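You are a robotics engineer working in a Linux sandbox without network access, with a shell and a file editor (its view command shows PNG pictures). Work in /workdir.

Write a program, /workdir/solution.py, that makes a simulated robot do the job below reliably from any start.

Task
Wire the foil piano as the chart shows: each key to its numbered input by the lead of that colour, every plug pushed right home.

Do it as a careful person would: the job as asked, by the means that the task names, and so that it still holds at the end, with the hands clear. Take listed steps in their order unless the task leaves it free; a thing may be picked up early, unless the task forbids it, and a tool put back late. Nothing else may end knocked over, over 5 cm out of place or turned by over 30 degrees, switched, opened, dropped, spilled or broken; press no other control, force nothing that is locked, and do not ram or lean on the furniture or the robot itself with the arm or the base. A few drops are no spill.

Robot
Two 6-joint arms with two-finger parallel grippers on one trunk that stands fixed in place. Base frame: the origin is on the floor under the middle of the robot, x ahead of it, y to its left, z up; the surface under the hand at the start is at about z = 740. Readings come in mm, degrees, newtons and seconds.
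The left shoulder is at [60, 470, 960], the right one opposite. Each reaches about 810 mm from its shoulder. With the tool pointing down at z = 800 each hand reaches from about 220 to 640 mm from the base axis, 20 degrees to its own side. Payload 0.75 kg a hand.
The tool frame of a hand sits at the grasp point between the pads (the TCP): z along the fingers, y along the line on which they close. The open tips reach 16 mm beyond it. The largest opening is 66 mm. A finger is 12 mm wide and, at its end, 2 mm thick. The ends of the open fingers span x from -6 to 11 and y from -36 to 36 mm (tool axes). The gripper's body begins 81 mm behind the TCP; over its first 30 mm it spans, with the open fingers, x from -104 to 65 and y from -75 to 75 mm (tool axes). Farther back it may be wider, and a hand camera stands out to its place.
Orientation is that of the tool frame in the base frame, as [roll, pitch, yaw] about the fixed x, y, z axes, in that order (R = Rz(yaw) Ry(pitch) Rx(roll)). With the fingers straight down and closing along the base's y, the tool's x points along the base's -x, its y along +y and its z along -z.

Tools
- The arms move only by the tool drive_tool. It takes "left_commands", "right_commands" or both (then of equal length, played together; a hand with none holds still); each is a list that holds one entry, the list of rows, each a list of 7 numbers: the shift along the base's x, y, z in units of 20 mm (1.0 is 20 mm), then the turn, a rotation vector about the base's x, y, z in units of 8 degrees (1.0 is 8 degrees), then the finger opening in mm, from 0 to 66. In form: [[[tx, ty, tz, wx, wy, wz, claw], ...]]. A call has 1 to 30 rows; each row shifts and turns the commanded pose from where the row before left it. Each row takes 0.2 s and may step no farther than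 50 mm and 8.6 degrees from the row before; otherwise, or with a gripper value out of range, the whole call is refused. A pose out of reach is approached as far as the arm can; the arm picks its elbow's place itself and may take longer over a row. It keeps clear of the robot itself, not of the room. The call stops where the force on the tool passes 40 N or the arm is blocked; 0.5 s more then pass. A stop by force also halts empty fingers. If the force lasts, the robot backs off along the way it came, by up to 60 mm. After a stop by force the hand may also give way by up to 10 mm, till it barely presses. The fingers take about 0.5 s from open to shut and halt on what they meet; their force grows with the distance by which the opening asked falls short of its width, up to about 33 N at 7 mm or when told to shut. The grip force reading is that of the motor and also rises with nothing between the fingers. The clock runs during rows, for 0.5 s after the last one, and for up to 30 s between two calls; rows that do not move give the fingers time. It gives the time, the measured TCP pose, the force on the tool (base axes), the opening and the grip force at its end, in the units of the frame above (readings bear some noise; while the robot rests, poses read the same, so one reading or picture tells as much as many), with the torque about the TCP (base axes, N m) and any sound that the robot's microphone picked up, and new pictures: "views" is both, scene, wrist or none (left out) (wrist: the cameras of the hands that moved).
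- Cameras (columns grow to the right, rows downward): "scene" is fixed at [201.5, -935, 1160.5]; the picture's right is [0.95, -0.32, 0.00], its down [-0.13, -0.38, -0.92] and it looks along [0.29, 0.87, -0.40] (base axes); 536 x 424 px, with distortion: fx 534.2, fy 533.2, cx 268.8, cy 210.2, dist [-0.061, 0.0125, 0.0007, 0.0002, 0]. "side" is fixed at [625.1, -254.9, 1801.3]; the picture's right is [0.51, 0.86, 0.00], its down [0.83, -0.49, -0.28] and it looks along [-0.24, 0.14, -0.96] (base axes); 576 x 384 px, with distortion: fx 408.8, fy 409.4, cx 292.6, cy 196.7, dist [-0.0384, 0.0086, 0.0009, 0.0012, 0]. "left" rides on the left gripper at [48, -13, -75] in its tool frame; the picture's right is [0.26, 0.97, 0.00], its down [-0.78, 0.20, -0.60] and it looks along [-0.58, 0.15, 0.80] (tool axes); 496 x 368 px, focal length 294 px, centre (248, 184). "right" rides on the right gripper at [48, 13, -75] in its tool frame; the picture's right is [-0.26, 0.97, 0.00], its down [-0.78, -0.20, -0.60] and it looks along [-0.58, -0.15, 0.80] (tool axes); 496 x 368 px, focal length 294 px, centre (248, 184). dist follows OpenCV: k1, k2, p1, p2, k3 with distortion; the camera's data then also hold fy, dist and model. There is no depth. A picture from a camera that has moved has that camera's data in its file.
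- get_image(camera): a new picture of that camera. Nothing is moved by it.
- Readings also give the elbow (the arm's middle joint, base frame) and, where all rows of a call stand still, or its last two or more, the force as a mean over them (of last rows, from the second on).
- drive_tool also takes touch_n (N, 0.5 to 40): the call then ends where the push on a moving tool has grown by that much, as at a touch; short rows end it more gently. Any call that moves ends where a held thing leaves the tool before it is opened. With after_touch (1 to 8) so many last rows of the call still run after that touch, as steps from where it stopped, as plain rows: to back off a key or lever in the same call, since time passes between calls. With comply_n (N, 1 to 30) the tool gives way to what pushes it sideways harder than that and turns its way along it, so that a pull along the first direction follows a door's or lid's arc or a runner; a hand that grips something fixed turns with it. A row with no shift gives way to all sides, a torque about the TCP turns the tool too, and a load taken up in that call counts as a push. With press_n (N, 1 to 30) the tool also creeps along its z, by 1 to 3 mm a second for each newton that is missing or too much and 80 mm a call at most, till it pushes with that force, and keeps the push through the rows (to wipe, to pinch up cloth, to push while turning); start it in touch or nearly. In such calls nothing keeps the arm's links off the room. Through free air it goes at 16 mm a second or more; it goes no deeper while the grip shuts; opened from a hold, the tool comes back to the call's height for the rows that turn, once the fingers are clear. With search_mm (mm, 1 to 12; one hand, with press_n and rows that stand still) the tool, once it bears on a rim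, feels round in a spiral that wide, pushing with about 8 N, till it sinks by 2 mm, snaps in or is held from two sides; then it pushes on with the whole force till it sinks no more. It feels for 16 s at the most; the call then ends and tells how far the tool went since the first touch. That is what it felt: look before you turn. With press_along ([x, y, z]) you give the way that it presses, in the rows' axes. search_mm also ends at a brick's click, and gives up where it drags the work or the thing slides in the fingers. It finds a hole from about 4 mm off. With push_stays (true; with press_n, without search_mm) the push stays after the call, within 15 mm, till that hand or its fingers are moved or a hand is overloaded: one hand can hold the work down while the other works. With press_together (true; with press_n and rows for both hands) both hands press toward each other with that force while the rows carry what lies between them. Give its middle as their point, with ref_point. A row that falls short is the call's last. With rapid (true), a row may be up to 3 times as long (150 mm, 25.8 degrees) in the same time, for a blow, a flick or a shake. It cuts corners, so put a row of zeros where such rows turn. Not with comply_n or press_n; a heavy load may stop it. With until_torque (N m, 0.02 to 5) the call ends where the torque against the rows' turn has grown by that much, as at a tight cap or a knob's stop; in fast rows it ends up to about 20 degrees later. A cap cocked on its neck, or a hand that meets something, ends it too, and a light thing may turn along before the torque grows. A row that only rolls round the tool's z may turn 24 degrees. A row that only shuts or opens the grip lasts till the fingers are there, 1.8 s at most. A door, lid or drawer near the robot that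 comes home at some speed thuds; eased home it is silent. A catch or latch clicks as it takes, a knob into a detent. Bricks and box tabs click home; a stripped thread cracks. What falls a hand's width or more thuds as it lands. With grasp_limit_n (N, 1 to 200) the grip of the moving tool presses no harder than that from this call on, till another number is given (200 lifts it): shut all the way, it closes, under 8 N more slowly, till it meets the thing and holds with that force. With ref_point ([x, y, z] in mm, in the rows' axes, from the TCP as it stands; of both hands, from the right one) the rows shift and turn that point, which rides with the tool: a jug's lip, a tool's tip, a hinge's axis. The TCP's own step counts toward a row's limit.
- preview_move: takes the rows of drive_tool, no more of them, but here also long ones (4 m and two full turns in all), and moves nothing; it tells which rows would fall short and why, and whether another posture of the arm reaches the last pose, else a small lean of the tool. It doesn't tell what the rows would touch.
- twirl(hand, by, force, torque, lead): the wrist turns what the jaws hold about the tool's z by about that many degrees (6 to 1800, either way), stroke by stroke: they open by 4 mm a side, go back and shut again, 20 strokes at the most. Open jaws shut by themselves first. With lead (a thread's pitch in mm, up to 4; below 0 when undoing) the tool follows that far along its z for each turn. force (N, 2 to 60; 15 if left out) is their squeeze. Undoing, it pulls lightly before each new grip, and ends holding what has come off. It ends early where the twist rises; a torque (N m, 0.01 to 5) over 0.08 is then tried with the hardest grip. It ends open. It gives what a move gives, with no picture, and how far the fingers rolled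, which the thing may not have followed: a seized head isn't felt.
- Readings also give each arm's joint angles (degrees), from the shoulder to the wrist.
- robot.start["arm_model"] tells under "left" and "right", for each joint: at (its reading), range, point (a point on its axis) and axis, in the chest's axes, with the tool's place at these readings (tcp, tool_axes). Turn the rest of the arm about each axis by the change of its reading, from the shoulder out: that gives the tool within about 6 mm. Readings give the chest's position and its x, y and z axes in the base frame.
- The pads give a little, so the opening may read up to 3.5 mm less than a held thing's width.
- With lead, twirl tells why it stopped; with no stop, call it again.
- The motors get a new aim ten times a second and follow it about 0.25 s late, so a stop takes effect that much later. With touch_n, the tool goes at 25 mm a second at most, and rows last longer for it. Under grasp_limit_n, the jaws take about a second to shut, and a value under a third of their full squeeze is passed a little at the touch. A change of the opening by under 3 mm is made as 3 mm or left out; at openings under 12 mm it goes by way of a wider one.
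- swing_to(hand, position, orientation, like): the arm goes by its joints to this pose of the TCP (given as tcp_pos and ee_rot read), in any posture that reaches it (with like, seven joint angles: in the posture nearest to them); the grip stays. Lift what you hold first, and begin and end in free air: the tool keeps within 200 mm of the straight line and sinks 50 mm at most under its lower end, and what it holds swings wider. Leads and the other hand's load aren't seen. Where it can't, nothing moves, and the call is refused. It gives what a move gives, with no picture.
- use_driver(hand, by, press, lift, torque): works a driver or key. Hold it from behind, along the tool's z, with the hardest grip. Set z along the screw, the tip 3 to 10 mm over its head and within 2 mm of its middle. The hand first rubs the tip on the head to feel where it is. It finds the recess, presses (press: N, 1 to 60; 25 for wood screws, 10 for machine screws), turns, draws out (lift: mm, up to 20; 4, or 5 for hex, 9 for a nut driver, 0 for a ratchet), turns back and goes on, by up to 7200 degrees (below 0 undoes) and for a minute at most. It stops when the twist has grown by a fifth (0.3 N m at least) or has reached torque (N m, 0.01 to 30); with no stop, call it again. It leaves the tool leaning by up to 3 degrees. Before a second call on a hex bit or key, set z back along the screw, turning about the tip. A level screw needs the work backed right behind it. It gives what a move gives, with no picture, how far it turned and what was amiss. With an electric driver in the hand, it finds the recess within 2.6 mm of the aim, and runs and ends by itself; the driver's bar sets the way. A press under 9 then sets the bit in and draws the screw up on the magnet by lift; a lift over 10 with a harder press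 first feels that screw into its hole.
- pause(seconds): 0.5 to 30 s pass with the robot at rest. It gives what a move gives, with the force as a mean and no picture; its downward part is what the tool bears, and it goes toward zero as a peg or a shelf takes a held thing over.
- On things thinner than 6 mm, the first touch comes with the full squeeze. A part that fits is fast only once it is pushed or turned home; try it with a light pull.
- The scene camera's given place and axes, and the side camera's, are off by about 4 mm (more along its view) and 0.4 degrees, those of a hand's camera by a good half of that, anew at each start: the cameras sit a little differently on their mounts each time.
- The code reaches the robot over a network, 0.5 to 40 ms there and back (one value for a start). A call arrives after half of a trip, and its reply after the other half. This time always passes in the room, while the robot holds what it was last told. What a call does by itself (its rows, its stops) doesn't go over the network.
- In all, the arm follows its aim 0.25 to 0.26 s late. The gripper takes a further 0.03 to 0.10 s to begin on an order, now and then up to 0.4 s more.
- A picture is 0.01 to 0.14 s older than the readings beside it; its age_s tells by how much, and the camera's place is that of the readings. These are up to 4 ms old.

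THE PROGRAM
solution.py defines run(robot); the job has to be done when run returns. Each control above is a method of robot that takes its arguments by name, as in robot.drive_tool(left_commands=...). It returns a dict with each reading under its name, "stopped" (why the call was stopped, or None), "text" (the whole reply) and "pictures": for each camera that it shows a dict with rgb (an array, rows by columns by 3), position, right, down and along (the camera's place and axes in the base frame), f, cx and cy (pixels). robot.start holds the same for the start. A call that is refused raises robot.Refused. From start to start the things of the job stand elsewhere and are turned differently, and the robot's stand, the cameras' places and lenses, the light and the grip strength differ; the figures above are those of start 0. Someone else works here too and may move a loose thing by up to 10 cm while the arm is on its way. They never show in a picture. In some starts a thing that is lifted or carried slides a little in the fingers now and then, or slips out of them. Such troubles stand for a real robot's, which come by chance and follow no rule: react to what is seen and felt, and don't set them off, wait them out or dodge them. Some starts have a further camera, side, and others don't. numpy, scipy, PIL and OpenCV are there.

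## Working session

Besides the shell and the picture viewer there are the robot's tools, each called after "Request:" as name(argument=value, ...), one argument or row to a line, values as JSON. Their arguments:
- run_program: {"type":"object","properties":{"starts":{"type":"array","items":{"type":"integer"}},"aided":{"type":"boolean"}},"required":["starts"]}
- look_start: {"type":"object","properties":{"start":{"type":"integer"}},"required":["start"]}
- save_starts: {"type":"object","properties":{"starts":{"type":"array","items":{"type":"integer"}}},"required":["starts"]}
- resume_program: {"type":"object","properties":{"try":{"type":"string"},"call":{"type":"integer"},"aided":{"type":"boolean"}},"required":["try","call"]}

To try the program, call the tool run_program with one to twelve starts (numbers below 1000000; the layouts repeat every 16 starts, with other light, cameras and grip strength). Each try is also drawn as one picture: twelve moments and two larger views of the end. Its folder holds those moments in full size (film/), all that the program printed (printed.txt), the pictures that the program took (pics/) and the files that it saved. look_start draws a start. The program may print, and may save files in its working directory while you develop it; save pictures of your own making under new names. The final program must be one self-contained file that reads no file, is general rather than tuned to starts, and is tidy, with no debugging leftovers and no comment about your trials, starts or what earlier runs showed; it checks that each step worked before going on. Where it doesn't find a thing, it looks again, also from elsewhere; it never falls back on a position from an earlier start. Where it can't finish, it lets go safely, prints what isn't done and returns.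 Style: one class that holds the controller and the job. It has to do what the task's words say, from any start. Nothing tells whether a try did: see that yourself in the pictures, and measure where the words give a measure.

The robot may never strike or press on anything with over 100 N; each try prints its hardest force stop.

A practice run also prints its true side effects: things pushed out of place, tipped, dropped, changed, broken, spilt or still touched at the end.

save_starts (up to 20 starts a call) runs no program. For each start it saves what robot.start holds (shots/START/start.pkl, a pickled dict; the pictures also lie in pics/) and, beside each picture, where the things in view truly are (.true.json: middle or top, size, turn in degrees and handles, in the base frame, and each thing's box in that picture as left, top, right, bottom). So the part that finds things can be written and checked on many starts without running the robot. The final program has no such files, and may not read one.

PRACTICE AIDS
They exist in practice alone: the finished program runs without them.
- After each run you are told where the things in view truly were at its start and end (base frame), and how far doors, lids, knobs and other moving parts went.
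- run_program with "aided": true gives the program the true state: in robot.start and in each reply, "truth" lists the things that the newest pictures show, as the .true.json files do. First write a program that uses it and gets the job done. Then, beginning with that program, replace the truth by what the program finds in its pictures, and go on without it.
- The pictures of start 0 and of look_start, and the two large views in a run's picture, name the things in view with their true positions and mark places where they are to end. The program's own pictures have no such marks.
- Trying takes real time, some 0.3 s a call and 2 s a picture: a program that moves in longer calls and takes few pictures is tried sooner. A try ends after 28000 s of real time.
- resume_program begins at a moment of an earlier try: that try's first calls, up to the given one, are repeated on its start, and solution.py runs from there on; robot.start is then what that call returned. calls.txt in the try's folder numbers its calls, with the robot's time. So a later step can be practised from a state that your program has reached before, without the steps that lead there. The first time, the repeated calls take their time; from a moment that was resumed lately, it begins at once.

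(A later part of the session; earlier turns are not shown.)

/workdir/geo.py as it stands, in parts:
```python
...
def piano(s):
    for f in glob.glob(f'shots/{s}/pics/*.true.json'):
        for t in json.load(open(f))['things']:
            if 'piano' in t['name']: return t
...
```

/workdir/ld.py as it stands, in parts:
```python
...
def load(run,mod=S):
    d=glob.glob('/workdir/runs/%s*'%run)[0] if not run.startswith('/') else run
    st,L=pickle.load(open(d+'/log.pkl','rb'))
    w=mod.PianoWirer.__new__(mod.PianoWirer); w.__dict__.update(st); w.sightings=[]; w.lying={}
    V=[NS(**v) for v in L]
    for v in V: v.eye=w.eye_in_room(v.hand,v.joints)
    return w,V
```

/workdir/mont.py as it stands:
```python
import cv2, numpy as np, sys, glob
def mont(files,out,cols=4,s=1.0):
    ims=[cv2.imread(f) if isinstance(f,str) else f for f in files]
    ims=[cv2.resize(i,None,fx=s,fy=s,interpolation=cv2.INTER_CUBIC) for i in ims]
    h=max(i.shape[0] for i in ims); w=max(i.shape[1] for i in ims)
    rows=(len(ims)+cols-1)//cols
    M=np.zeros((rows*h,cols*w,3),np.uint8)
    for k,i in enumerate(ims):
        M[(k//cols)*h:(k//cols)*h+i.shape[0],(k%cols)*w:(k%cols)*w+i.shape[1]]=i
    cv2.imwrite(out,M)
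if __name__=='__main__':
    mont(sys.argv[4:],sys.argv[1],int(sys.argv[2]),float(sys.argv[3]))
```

View /workdir/start0/pics/000_scene.png

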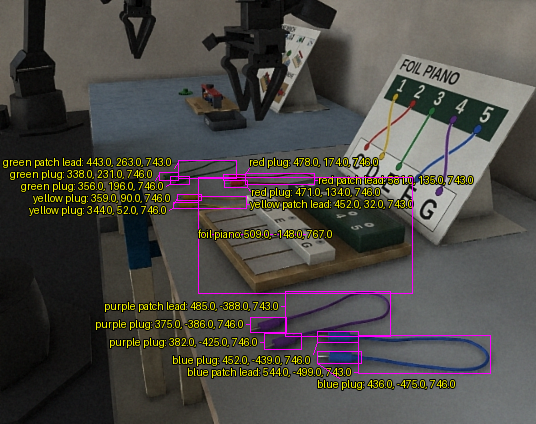

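View /workdir/start0/pics/000_side.png

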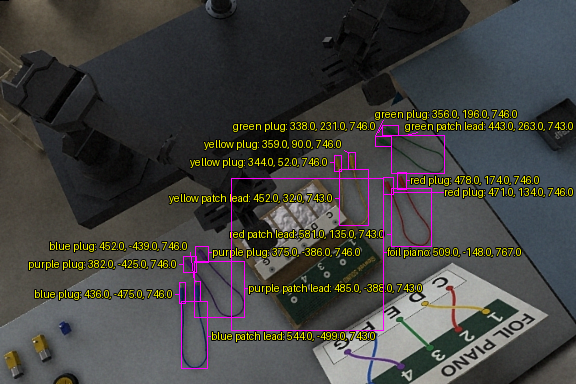

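```bash
cd /workdir && cat exp/lib.py exp/e3.py exp/e4.py exp/e5.py exp/e6.py exp/e7.py; for r in 005 006 007; do echo == $r; cat runs/${r}_start0/printed.txt | cut -c1-260 | head -60; done
```

```text
import numpy as np, pickle, cv2, time
from scipy.spatial.transform import Rotation as Rot
np.set_printoptions(precision=1,suppress=True,linewidth=160)
def Rm(rpy): return Rot.from_euler('xyz',rpy,degrees=True).as_matrix()
def rpy(R): return Rot.from_matrix(R).as_euler('xyz',degrees=True)
def Rz(a): return Rot.from_euler('z',a,degrees=True).as_matrix()
def Ry(a): return Rot.from_euler('y',a,degrees=True).as_matrix()
DOWN=np.diag([-1.,1,-1])
def tool(yaw,tilt):
    """tilt>0: fingers point along yaw (camera side low)"""
    return Rz(yaw)@Ry(-tilt)@DOWN
class X:
    def __init__(s,robot):
        s.r=robot; s.last=robot.start; s.log=[]
        s.cmd={h:[np.array(s.last[h+'_tcp_pos'],float),Rm(s.last[h+'_ee_rot'])] for h in ('left','right')}
        s.op={h:s.last[h+'_opening'] for h in ('left','right')}
    def pose(s,h): return np.array(s.last[h+'_tcp_pos'],float),Rm(s.last[h+'_ee_rot'])
    def upd(s,r):
        l=dict(s.last); l.update(r); s.last=l
    def show(s,h,tag=''):
        l=s.last
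        print(tag,'t',l['clock'],h,l[h+'_tcp_pos'],l[h+'_ee_rot'],'F',l[h+'_wrist_force'],'op',l[h+'_opening'],l[h+'_grasp_force'],'q',l[h+'_joint angles'],'stop',l['stopped'])
    def rows(s,h,dp,dR,op=None,step=25,rstep=6,hold=0,**kw):
        w=np.degrees(Rot.from_matrix(dR).as_rotvec()); dp=np.array(dp,float)
        n=int(max(1,np.ceil(np.linalg.norm(dp)/step),np.ceil(np.linalg.norm(w)/rstep)))
        if op is not None: s.op[h]=op
        rows=[list(dp/n/20)+list(w/n/8)+[s.op[h]] for i in range(n)]+[[0]*6+[s.op[h]]]*hold
        rows=[[float(a) for a in r] for r in rows]
        while rows:
            r=s.r.drive_tool(**{h+'_commands':[rows[:30]]},**kw); rows=rows[30:]
            s.upd(r)
            if r['stopped']: break
        return r
    def go(s,h,p,R,op=None,**kw):
        p0,R0=s.pose(h)
        r=s.rows(h,np.array(p)-p0,R@R0.T,op,**kw)
        p1,R1=s.pose(h)
        s.show(h,'go'); print('     err',p1-p,np.degrees(Rot.from_matrix(R1@R.T).as_rotvec()))
        return r
    def pic(s,cam,tag=''):
        r=s.r.get_image(camera=cam); s.upd(r)
        s.log.append(dict(tag=tag,cam=cam,pic=r['pictures'][cam],state={k:v for k,v in s.last.items() if k!='pictures'}))
        return r
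    def save(s): pickle.dump(s.log,open('log.pkl','wb'))
    def to(s,h,p,R,op=None,n=2,**kw):
        for i in range(n):
            p0,R0=s.pose(h)
            r=s.rows(h,np.array(p)-p0,R@R0.T,op,hold=1,**kw)
            if r['stopped']: break
        p1,R1=s.pose(h)
        print('to',h,np.array(p,float),'err',p1-p,np.degrees(Rot.from_matrix(R1@R.T).as_rotvec()),'q',s.last[h+'_joint angles'],r['stopped'])
        return r
    def plugs(s,col):
        for t in s.last.get('truth',[]):
            if t['name']==col+' plug': print('   ',t['name'],t['centre'],t.get('yaw'),t.get('tilt'),t.get('foot_top_z'))
def Rx(a): return Rot.from_euler('x',a,degrees=True).as_matrix()
R0=np.array([[0,0,1.],[0,1,0],[-1,0,0]])
LO=np.array([-175,-104,2,-175,-105,-175.]); HI=np.array([175,70,178,175,126,175.])
def fk(h,q):
    s=1 if h=='right' else -1
    A=Rz(s*q[0]); B=A@Ry(q[1]); C=A@Ry(q[1]+q[2]-90)
    w=np.array([60,-470*s,960])+B@[60,0,300]+C@[300,0,0]
    R=C@Rx(s*q[3])@Ry(q[4])@Rx(s*q[5])@R0
    return w+199.7*R[:,2],R
def ik(h,p,R):
    s=1 if h=='right' else -1
    w=p-199.7*R[:,2]-[60,-470*s,960]; d=np.linalg.norm(w); L=np.hypot(60,300)
    if d>L+299: return None
    az=np.degrees(np.arctan2(w[1],w[0])); el=np.degrees(np.arcsin(w[2]/d))
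    a=np.degrees(np.arccos((L*L+d*d-300**2)/(2*L*d))); b=np.degrees(np.arccos((300**2+d*d-L*L)/(600*d)))
    q2=90-el-a-np.degrees(np.arctan2(60,300)); q4=90-q2-(el-b)
    M=(Rz(az)@Ry(q2+q4-90)).T@R@R0.T
    e=Rot.from_matrix(M).as_euler('XYX',degrees=True)
    return np.array([s*az,q2,q4,s*e[0],e[1],s*e[2]])
def run(robot):
    x=X(robot); h='right'; x.op[h]=0
    def plug():
        x.pic('scene')
        t=[t for t in x.last['truth'] if t['name']=='purple plug'][0]
        print('   plug',t['centre'],t['yaw'],t['tilt'],t['foot_top_z'],[ (t['centre'],t['yaw']) for t in x.last['truth'] if 'piano' in t['name']]); return np.array(t['centre'])
    for i in range(3):
        c=plug(); d=np.array([591.8,-189.6,826])-c
        x.rows(h,d,np.eye(3),step=5,hold=1); x.show(h)
    plug(); x.pic(h)
    x.rows(h,[0,0,-20],np.eye(3),step=2,touch_n=3); x.show(h); plug(); x.pic(h)
    r=robot.drive_tool(right_commands=[[[0,0,0,0,0,0,0]]*10],press_n=15,search_mm=5,press_along=[0,0,-1]); x.upd(r); print(r['text']); plug(); x.pic(h)
    r=robot.drive_tool(right_commands=[[[0,0,0,0,0,0,0]]*10],press_n=25,press_along=[0,0,-1]); x.upd(r); x.show(h); print([l for l in r['text'].split('\n') if not l.startswith(('left','right_','chest'))]); plug(); x.pic(h)
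    x.rows(h,[0,0,0],np.eye(3),op=26,hold=2); x.show(h); plug(); x.pic(h)
    x.rows(h,[-40,-6,40],np.eye(3)); x.show(h); x.pic(h)
    x.to(h,[400,-300,950],tool(0,0),n=1); plug(); x.pic('side'); x.plugs('purple')
    x.save()
def run(robot):
    x=X(robot); h='right'
    def plug(tag,pic=True):
        if pic: x.pic(h)
        p,R=x.pose(h)
        ts=[t for t in x.last['truth'] if t['name']=='purple plug']
        t=min(ts,key=lambda t:np.linalg.norm(t['centre']-p))
        print(tag,'plug',t['centre'],'tilt',t['tilt'],'in hand',R.T@(t['centre']-p),'tcp',p,'pitch',x.last[h+'_ee_rot'][1],'F',x.last[h+'_wrist_force'],'g',x.last[h+'_opening'],x.last[h+'_grasp_force'])
    x.to(h,[381,-383,800],tool(9,0),op=26,n=2)
    x.rows(h,[0,0,-50],np.eye(3),step=3,touch_n=4)
    x.rows(h,[0,0,0],np.eye(3),op=0,hold=3); plug('closed')
    x.to(h,[385,-385,830],tool(9,0),n=1)
    x.to(h,[400,-350,830],tool(-15,30),n=1)
    x.to(h,[420,-340,800],tool(-15,62),n=2); plug('tilted'); x.pic('scene')
    x.rows(h,[0,0,-50],np.eye(3),step=2,touch_n=3); plug('touch'); x.pic('scene')
    x.rows(h,[0,0,0],np.eye(3),hold=3,grasp_limit_n=4); plug('light')
    f=Rz(-15)@np.array([1.,0,0]); ax=Rz(-15)@np.array([0,1.,0])
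    for i in range(4):
        x.rows(h,-f*5+[0,0,0],np.eye(3),step=2); plug('back')
    for i in range(3):
        p,R=x.pose(h)
        x.rows(h,[0,0,-1],Rot.from_rotvec(np.radians(11)*ax).as_matrix(),rstep=3,ref_point=[float(a) for a in R@[0,0,10]]); plug('rot')
    x.pic('scene')
    x.rows(h,[0,0,0],np.eye(3),hold=3,grasp_limit_n=200)
    x.rows(h,[0,0,40],np.eye(3)); plug('lift'); x.pic('scene')
def run(robot):
    x=X(robot); h='right'; x.op[h]=0
    def plug(tag,pic=True):
        if pic: x.pic(h)
        p,R=x.pose(h)
        ts=[t for t in x.last['truth'] if t['name']=='purple plug']
        t=min(ts,key=lambda t:np.linalg.norm(t['centre']-p))
        print(tag,'plug',t['centre'],'tilt',t['tilt'],'in hand',R.T@(t['centre']-p),'tcp',p,'pitch',x.last[h+'_ee_rot'][1],'F',x.last[h+'_wrist_force'],'g',x.last[h+'_opening'],x.last[h+'_grasp_force'])
    x.rows(h,[0,0,0],np.eye(3),hold=3,grasp_limit_n=4); plug('light')
    f=Rz(-15)@np.array([1.,0,0]); ax=Rz(-15)@np.array([0,1.,0])
    x.rows(h,-f*8,np.eye(3),step=2); plug('back')
    for i in range(7):
        x.rows(h,-f*5+[0,0,-2.5],np.eye(3),step=2); plug('back')
    for i in range(3):
        p,R=x.pose(h)
        x.rows(h,[0,0,-1],Rot.from_rotvec(np.radians(11)*ax).as_matrix(),rstep=3,ref_point=[float(a) for a in R@[0,0,10]]); plug('rot')
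def run(robot):
    x=X(robot); h='right'; x.op[h]=0
    def plug(tag,pic=True):
        if pic: x.pic(h)
        p,R=x.pose(h)
        ts=[t for t in x.last['truth'] if t['name']=='purple plug']
        t=min(ts,key=lambda t:np.linalg.norm(t['centre']-p))
        print(tag,'plug',t['centre'],'tilt',t['tilt'],'in hand',R.T@(t['centre']-p),'tcp',p,'pitch',x.last[h+'_ee_rot'][1],'F',x.last[h+'_wrist_force'],'g',x.last[h+'_opening'],x.last[h+'_grasp_force'],[ (t['centre'],t['yaw']) for t in x.last['truth'] if 'piano' in t['name']])
    W=np.array([379.2,-252.1,0]); f=Rz(186)@np.array([1.,0,0]); Z=np.array([0,0,1.])
    def pose(psi,t,gap=0):
        R=tool(186,t); G=W+f*(28*np.sin(np.radians(psi))+2+gap)+Z*(749+28*np.cos(np.radians(psi)))
        return G-R@[3,0,9],R
    x.to(h,[360,-300,830],tool(95,0),n=1)
    p,R=pose(50,40,10)
    x.to(h,p+Z*50,R,n=1); plug('over'); x.pic('scene')
    x.to(h,p,R,n=2); plug('down'); x.pic('scene')
    x.rows(h,[0,0,0],np.eye(3),hold=3,grasp_limit_n=2); plug('light')
    for psi,t in ((50,40),(35,37),(22,33),(10,30),(0,28)):
        q,Q=pose(psi,t)
        x.rows(h,q-p,Q@R.T,step=2); p,R=q,Q; plug('psi%d'%psi)
    x.pic('scene')
    x.rows(h,[0,0,0],np.eye(3),hold=3,grasp_limit_n=200)
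    x.rows(h,f*10+[0,0,60],np.eye(3)); plug('lift')
    x.to(h,[440,-250,870],tool(110,28),n=1)
    x.to(h,[505,-252,830],tool(35,28),n=2); plug('overG'); x.pic('scene'); x.pic('side')
    x.save()
def run(robot):
    x=X(robot); rng=np.random.default_rng(1)
    t=[t for t in robot.start['truth'] if 'piano' in t['name']][0]
    c=np.array(t['centre']); B=Rz(t['yaw']+90); x.log.append(t)
    for h,o in (('right','left'),('left','right')):
        s=1 if h=='right' else -1
        x.to(o,[250,400*s,1020],tool(0,0),n=1)
        cam=np.array([48,13*s,-75.]); ray=np.array([-0.58,-0.15*s,0.8])+np.array([-0.78,-0.2*s,-0.6])*(-0.3); ray/=np.linalg.norm(ray)
        P=[]
        while len(P)<22:
            yaw=rng.uniform(-70,190)*s; tilt=rng.uniform(-30,30); R=tool(yaw,tilt)
            aim=c+B@[rng.uniform(20,50),rng.uniform(-80,30)*s,20]
            p=aim-R@ray*rng.uniform(170,290)-R@cam
            q=ik(h,p,R)
            if q is None or (q<LO+8).any() or (q>HI-4).any() or q[4]<20 or abs(q[3])>80 or p[2]<850 or (p+R@[-104,0,-96])[0]>c[0]+170 or q[2]<12: continue
            P.append((q[5],p,R))
        P.sort(key=lambda a:-a[0])
        x.to(h,P[0][1]*[1,1,0]+[0,0,960],tool(0,0),n=1)
        for _,p,R in P:
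            p0,Ra=x.pose(h)
            x.rows(h,p-p0,R@Ra.T,hold=1); x.pic(h)
    x.save()
== 005
to right [ 381. -383.  800.] err [-3.2 -1.3 -1.6] [-0.1  0.4  0.3] q [15.1, 16.3, 0.0, 124.6, 0.1, 39.5, 5.7] None
closed plug [375.0, -384.0, 747.0] tilt 90 in hand [5.2 0.1 9.2] tcp [ 380.2 -383.3  756.2] pitch -0.3 F [1.7, 0.8, 0.7] g 11.1 32.8
to right [ 385. -385.  830.] err [-6.5 -0.4 -5.9] [-0.2  1.6  0.2] q [14.8, 13.0, 0.0, 122.8, 0.3, 45.8, 5.3] None
to right [ 400. -350.  830.] err [ 8.5 -1.3  7.8] [-0.7 -1.5 -0.3] q [30.7, 9.2, 0.0, 133.5, -58.9, 26.4, 97.4] None
to right [ 420. -340.  800.] err [-1.7  0.4 -1.2] [-0.3  0.1  0.5] q [43.0, 30.6, 0.0, 139.3, -117.1, 57.0, 169.4] None
tilted plug [424.0, -336.0, 790.0] tilt 29 in hand [5.6 5.  8.2] tcp [ 418.3 -339.6  798.8] pitch 62.0 F [-0.3, -0.6, 0.3] g 11.1 32.9
touch plug [424.0, -336.0, 762.0] tilt 29 in hand [6.6 5.2 8.5] tcp [ 418.4 -339.9  771.8] pitch 62.1 F [-1.8, 0.1, 2.6] g 11.1 32.5
light plug [424.0, -336.0, 762.0] tilt 29 in hand [6.6 5.3 8.4] tcp [ 418.5 -340.   771.8] pitch 62.1 F [-1.1, 0.0, 1.6] g 11.8 5.9
back plug [423.0, -336.0, 763.0] tilt 29 in hand [5.7 5.2 7.8] tcp [ 417.6 -339.9  771.7] pitch 62.1 F [0.6, 1.0, 0.6] g 11.8 5.7
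back plug [419.0, -334.0, 763.0] tilt 29 in hand [5.9 5.2 7.4] tcp [ 414.  -338.   771.7] pitch 62.1 F [2.0, 0.7, 0.4] g 11.8 5.9
back plug [414.0, -333.0, 763.0] tilt 29 in hand [5.7 5.4 8.1] tcp [ 408.3 -337.   771.9] pitch 62.2 F [3.3, 0.4, 0.7] g 11.8 5.6
back plug [410.0, -332.0, 763.0] tilt 29 in hand [5.6 5.4 7.9] tcp [ 404.4 -336.   771.7] pitch 62.2 F [1.8, 0.2, 1.1] g 11.8 5.3
rot plug [403.0, -331.0, 760.0] tilt 40 in hand [5.8 5.1 8.5] tcp [ 398.9 -335.1  769.9] pitch 50.7 F [0.2, -0.7, -1.7] g 11.8 5.6
rot plug [399.0, -334.0, 757.0] tilt 51 in hand [6.  3.6 8.7] tcp [ 397.2 -337.1  767.6] pitch 39.6 F [-1.7, -0.2, -2.2] g 11.8 5.4
rot plug [398.0, -334.0, 757.0] tilt 62 in hand [5.7 3.1 8.9] tcp [ 398.  -337.   767.6] pitch 28.2 F [-1.2, 0.0, -1.9] g 11.8 5.3
lift plug [399.0, -333.0, 796.0] tilt 62 in hand [5.5 2.7 9. ] tcp [ 398.9 -335.6  806.6] pitch 28.2 F [0.3, 0.2, -1.5] g 11.1 33.3
== 006
light plug [424.0, -336.0, 762.0] tilt 29 in hand [6.5 5.3 8.1] tcp [ 418.7 -340.   771.6] pitch 62.1 F [-0.8, -0.6, 1.0] g 11.8 5.5
back plug [421.0, -334.0, 763.0] tilt 29 in hand [5.8 5.4 8.2] tcp [ 415.2 -338.   772. ] pitch 62.1 F [0.8, 0.6, -0.7] g 11.8 5.6
back plug [416.0, -332.0, 763.0] tilt 29 in hand [6.  5.5 7.7] tcp [ 410.7 -336.3  771.9] pitch 62.2 F [1.8, 0.0, 0.3] g 11.8 5.9
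back plug [413.0, -330.0, 763.0] tilt 28 in hand [6.1 5.9 7.8] tcp [ 407.5 -334.6  772. ] pitch 62.5 F [1.6, 0.1, 2.9] g 11.8 5.7
back plug [411.0, -330.0, 763.0] tilt 28 in hand [5.8 4.9 7.9] tcp [ 405.5 -333.6  771.8] pitch 62.8 F [3.0, -0.3, 4.6] g 11.8 6.3
back plug [411.0, -330.0, 763.0] tilt 28 in hand [5.5 5.2 8.3] tcp [ 404.9 -333.7  771.7] pitch 62.8 F [2.4, -0.9, 6.0] g 11.8 5.6
back plug [408.0, -328.0, 763.0] tilt 28 in hand [5.8 5.8 8. ] tcp [ 402.1 -332.4  771.8] pitch 62.8 F [3.4, -0.3, 5.6] g 11.8 5.8
back plug [404.0, -327.0, 762.0] tilt 28 in hand [5.8 5.6 8.1] tcp [ 398.1 -331.1  770.9] pitch 63.0 F [4.0, -1.3, 8.1] g 11.8 6.0
back plug [404.0, -327.0, 762.0] tilt 29 in hand [5.6 5.6 8.2] tcp [ 397.9 -331.   770.7] pitch 63.0 F [3.6, -1.6, 6.5] g 11.8 5.7
rot plug [399.0, -325.0, 757.0] tilt 50 in hand [3.  4.7 8.6] tcp [ 393.2 -328.1  764.8] pitch 51.0 F [2.3, 0.8, 2.7] g 11.8 6.1
rot plug [393.0, -328.0, 753.0] tilt 63 in hand [3.1 4.1 8.6] tcp [ 389.1 -330.9  761.7] pitch 39.3 F [-0.2, 0.6, -1.5] g 11.8 5.6
rot plug [391.0, -330.0, 750.0] tilt 74 in hand [2.2 3.  8.9] tcp [ 388.2 -332.   759. ] pitch 27.9 F [-0.8, 0.4, -1.8] g 11.8 5.3
== 007
to right [ 360. -300.  830.] err [ 5.6 -4.4  5.2] [ 1.7  1.  -0.7] q [27.3, 13.4, 0.0, 119.3, 2.6, 47.6, -68.8] None
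to right [ 349.4 -255.2  825.8] err [ 0.2  0.6 -0.1] [ 0.3  1.2 -0.6] q [28.3, 39.4, 0.0, 87.0, 15.2, 92.2, -162.0] None
over plug [347.0, -255.0, 814.0] tilt 50 in hand [ 5.7  0.2 10.5] tcp [ 349.6 -254.6  825.7] pitch 41.2 F [-2.8, -1.2, 0.5] g 11.1 33.2 [([509.0, -148.0, 767.0], -84.0)]
to right [ 349.4 -255.2  775.8] err [1.5 0.8 0.3] [ 0.1 -0.2  0.2] q [28.7, 44.9, 0.0, 87.2, 14.3, 85.6, -163.5] None
down plug [349.0, -255.0, 764.0] tilt 51 in hand [ 6.2  0.4 10.5] tcp [ 350.9 -254.4  776.1] pitch 39.8 F [-0.1, -0.7, 1.1] g 11.1 33.5 [([509.0, -148.0, 767.0], -84.0)]
light plug [347.0, -256.0, 762.0] tilt 51 in hand [ 6.2  0.9 10.6] tcp [ 348.9 -254.9  774.1] pitch 39.8 F [0.7, -0.1, 0.3] g 11.8 4.6 [([509.0, -148.0, 767.0], -84.0)]
psi50 plug [353.0, -254.0, 763.0] tilt 51 in hand [ 5.8  1.1 10.3] tcp [ 355.  -252.6  774.6] pitch 39.9 F [-2.2, -2.4, 1.1] g 11.8 4.5 [([509.0, -148.0, 767.0], -84.0)]
psi35 plug [358.0, -254.0, 760.0] tilt 53 in hand [ 6.5  0.6 10.4] tcp [ 359.3 -253.2  772.2] pitch 38.2 F [2.6, 0.8, -2.9] g 11.8 4.6 [([509.0, -148.0, 767.0], -84.0)]
psi22 plug [363.0, -254.0, 764.0] tilt 38 in hand [ 5.8  0.9 10. ] tcp [ 363.7 -252.9  775.5] pitch 34.5 F [0.9, 1.3, -2.0] g 11.8 2.9 [([509.0, -148.0, 767.0], -84.0)]
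psi10 plug [369.0, -253.0, 766.0] tilt 19 in hand [5.3 0.  8.9] tcp [ 369.1 -252.9  776.4] pitch 31.4 F [0.9, 0.4, -2.0] g 11.8 4.1 [([509.0, -148.0, 767.0], -84.0)]
psi0 plug [370.0, -253.0, 766.0] tilt 15 in hand [5.4 0.4 9.4] tcp [ 370.  -252.5  776.9] pitch 30.3 F [-0.8, -0.7, -0.8] g 11.8 3.8 [([509.0, -148.0, 767.0], -84.0)]
lift plug [369.0, -253.0, 827.0] tilt 16 in hand [5.3 0.3 9.4] tcp [ 368.8 -252.7  837.8] pitch 28.7 F [2.0, 1.3, -0.5] g 11.1 32.7 [([509.0, -148.0, 767.0], -84.0)]
to right [ 440. -250.  870.] err [-2.8  3.3 -1.4] [-2.1  1.   0.8] q [19.0, 25.3, 0.0, 96.5, 29.6, 64.0, -106.1] None
to right [ 505. -252.  830.] err [-2.1  3.1  0.1] [-0.  -0.   0.2] q [24.6, 24.8, 0.0, 107.3, 13.8, 21.0, -22.4] None
overG plug [502.0, -247.0, 820.0] tilt 16 in hand [4.4 2.1 9.1] tcp [ 502.9 -248.9  830.1] pitch 28.0 F [-2.1, -1.2, 0.3] g 11.1 33.0 [([509.0, -148.0, 767.0], -84.0)]
```

```bash
cd /workdir && python3 - <<'E'
import json,glob,numpy as np
from geo import *
for s in range(16):
    t=piano(s); c=np.array(t['centre'][:2]); y=t['yaw']+90
    R=np.array([[np.cos(np.radians(y)),-np.sin(np.radians(y))],[np.sin(np.radians(y)),np.cos(np.radians(y))]])
    P={}
    for f in glob.glob(f'shots/{s}/pics/*.true.json'):
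        for a in json.load(open(f))['things']:
            if a['name'].endswith('plug'): P[(a['name'],round(a['centre'][0]))]=a
    print(s,c.round(),round(y,1),' '.join('%s(%d,%d,%d)'%(k[0][0],*((np.array(a['centre'][:2])-c)@R).round(),(a['yaw']+90-y)%360) for k,a in sorted(P.items())))
E
```

```text
0 [ 509. -148.] 6.0 b(-107,-318,151) b(-87,-283,151) g(-130,395,201) g(-116,358,201) p(-158,-223,183) p(-155,-262,183) r(-8,284,164) r(3,323,164) y(-143,216,153) y(-124,252,153)
1 [403.  -1.] -4.0 b(64,-304,178) b(66,-265,178) g(10,382,192) g(22,419,183) p(30,-221,171) p(36,-182,171) r(39,267,194) r(37,310,189) y(-120,249,211) y(-99,215,211)
2 [ 438. -179.] 3.0 b(-121,-320,159) b(-107,-282,161) g(9,466,184) g(14,419,188) p(-161,-225,143) p(-147,-186,146) r(-68,377,200) r(-58,338,199) y(-24,172,176) y(-21,212,176)
3 [423. -64.] 5.0 b(-123,-258,200) b(-113,-297,196) g(29,423,192) g(38,384,192) p(-107,-169,189) p(-81,-202,184) r(-71,307,174) r(-67,347,174) y(-79,228,150) y(-59,262,150)
4 [ 487. -137.] 3.0 b(-112,-334,163) b(-101,-295,163) g(-132,411,215) g(-109,379,215) p(-172,-232,171) p(-165,-193,171) r(-131,323,178) r(-132,283,178) y(-99,181,165) y(-88,221,165)
5 [436.  10.] 4.0 b(-39,-347,142) b(-15,-316,142) g(-88,382,201) g(-74,345,201) p(-136,-285,171) p(-131,-246,171) r(-1,289,151) r(19,323,151) y(-144,194,152) y(-126,229,153)
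6 [405.  43.] -2.0 b(28,-355,172) b(33,-316,172) g(-110,364,162) g(-97,402,162) p(-19,-223,185) p(-16,-263,185) r(34,324,210) r(54,290,210) y(-123,213,202) y(-108,175,202)
7 [421. -53.] 4.0 b(-32,-383,140) b(-6,-352,140) g(-32,437,194) g(-22,399,194) p(-97,-219,185) p(-93,-259,185) r(9,279,174) r(13,319,174) y(-75,221,186) y(-71,181,186)
8 [ 444. -116.] 7.0 b(-40,-268,212) b(-19,-302,212) g(-47,414,205) g(-30,377,205) p(-141,-174,184) p(-138,-214,184) r(-43,292,162) r(-31,330,162) y(-119,209,173)
9 [452.   4.] 5.0 b(-53,-283,208) b(-35,-318,208) g(-4,409,201) g(9,372,201) p(-147,-239,169) p(-140,-200,169) r(63,276,144) r(87,308,144) y(-58,247,186) y(-53,207,186)
10 [ 457. -115.] 10.0 b(-63,-323,194) b(-54,-361,194) g(-65,485,194) g(-55,445,194) p(-137,-217,160) p(-123,-179,160) r(4,332,188) r(9,293,188) y(-149,233,159) y(-134,270,159)
11 [396. -80.] -3.0 b(-101,-358,181) b(-103,-318,181) g(-125,375,150) g(-105,410,150) p(-94,-187,210) p(-75,-221,210) r(-19,311,153) r(-1,347,154) y(-71,201,172) y(-66,240,172)
12 [464. -52.] -4.0 b(17,-268,197) b(24,-310,194) g(-61,387,172) g(-52,426,164) p(-88,-242,184) p(-85,-282,184) r(-43,332,197) r(-26,295,189) y(-168,196,152) y(-149,231,152)
13 [482. -79.] -1.0 b(-133,-303,159) b(-118,-266,159) g(-83,437,205) g(-66,400,205) p(-7,-243,166) p(4,-204,166) r(-3,285,155) r(13,321,155) y(-123,278,196) y(-111,239,196)
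14 [408. -18.] 1.0 b(50,-342,172) b(56,-302,172) g(-108,386,149) g(-88,421,149) p(-110,-164,182) p(-109,-204,182) r(19,262,172) r(24,302,172) y(-114,224,174) y(-109,264,174)
15 [435.   3.] 4.0 b(-72,-287,204) b(-56,-323,204) g(-69,441,205) g(-53,406,205) p(-17,-171,176) p(-15,-213,175) r(-17,288,167) r(-8,326,167) y(-116,261,198) y(-104,223,198)
```

```bash
cd /workdir && ls runs/007_start0/pics runs/005_start0/pics | head -80 | tr '\n' ' '; python3 - <<'E'
from mont import mont
import glob
a=sorted(glob.glob('runs/007_start0/pics/*right.png')); b=sorted(glob.glob('runs/005_start0/pics/*right.png'))
mont([b[1],a[1],a[-2],a[-1]],'v/a.png',2,1.3)
E
```

```text
runs/005_start0/pics: 000_left.json 000_left.png 000_right.json 000_right.png 000_scene.json 000_scene.png 000_side.json 000_side.png 006_right.json 006_right.png 012_right.json 012_right.png 013_scene.json 013_scene.png 015_right.json 015_right.png 016_scene.json 016_scene.png 018_right.json 018_right.png 020_right.json 020_right.png 022_right.json 022_right.png 024_right.json 024_right.png 027_right.json 027_right.png 029_right.json 029_right.png 031_right.json 031_right.png 033_right.json 033_right.png 034_scene.json 034_scene.png 037_right.json 037_right.png 038_scene.json 038_scene.png  runs/007_start0/pics: 012_right.json 012_right.png 013_scene.json 013_scene.png 016_right.json 016_right.png 017_scene.json 017_scene.png 019_right.json 019_right.png 021_right.json 021_right.png 023_right.json 023_right.png 026_right.json 026_right.png 028_right.json 028_right.png 030_right.json 030_right.png 031_scene.json 031_scene.png 034_right.json 034_right.png 039_right.json 039_right.png 040_scene.json 040_scene.png 041_side.json 041_side.png 
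```

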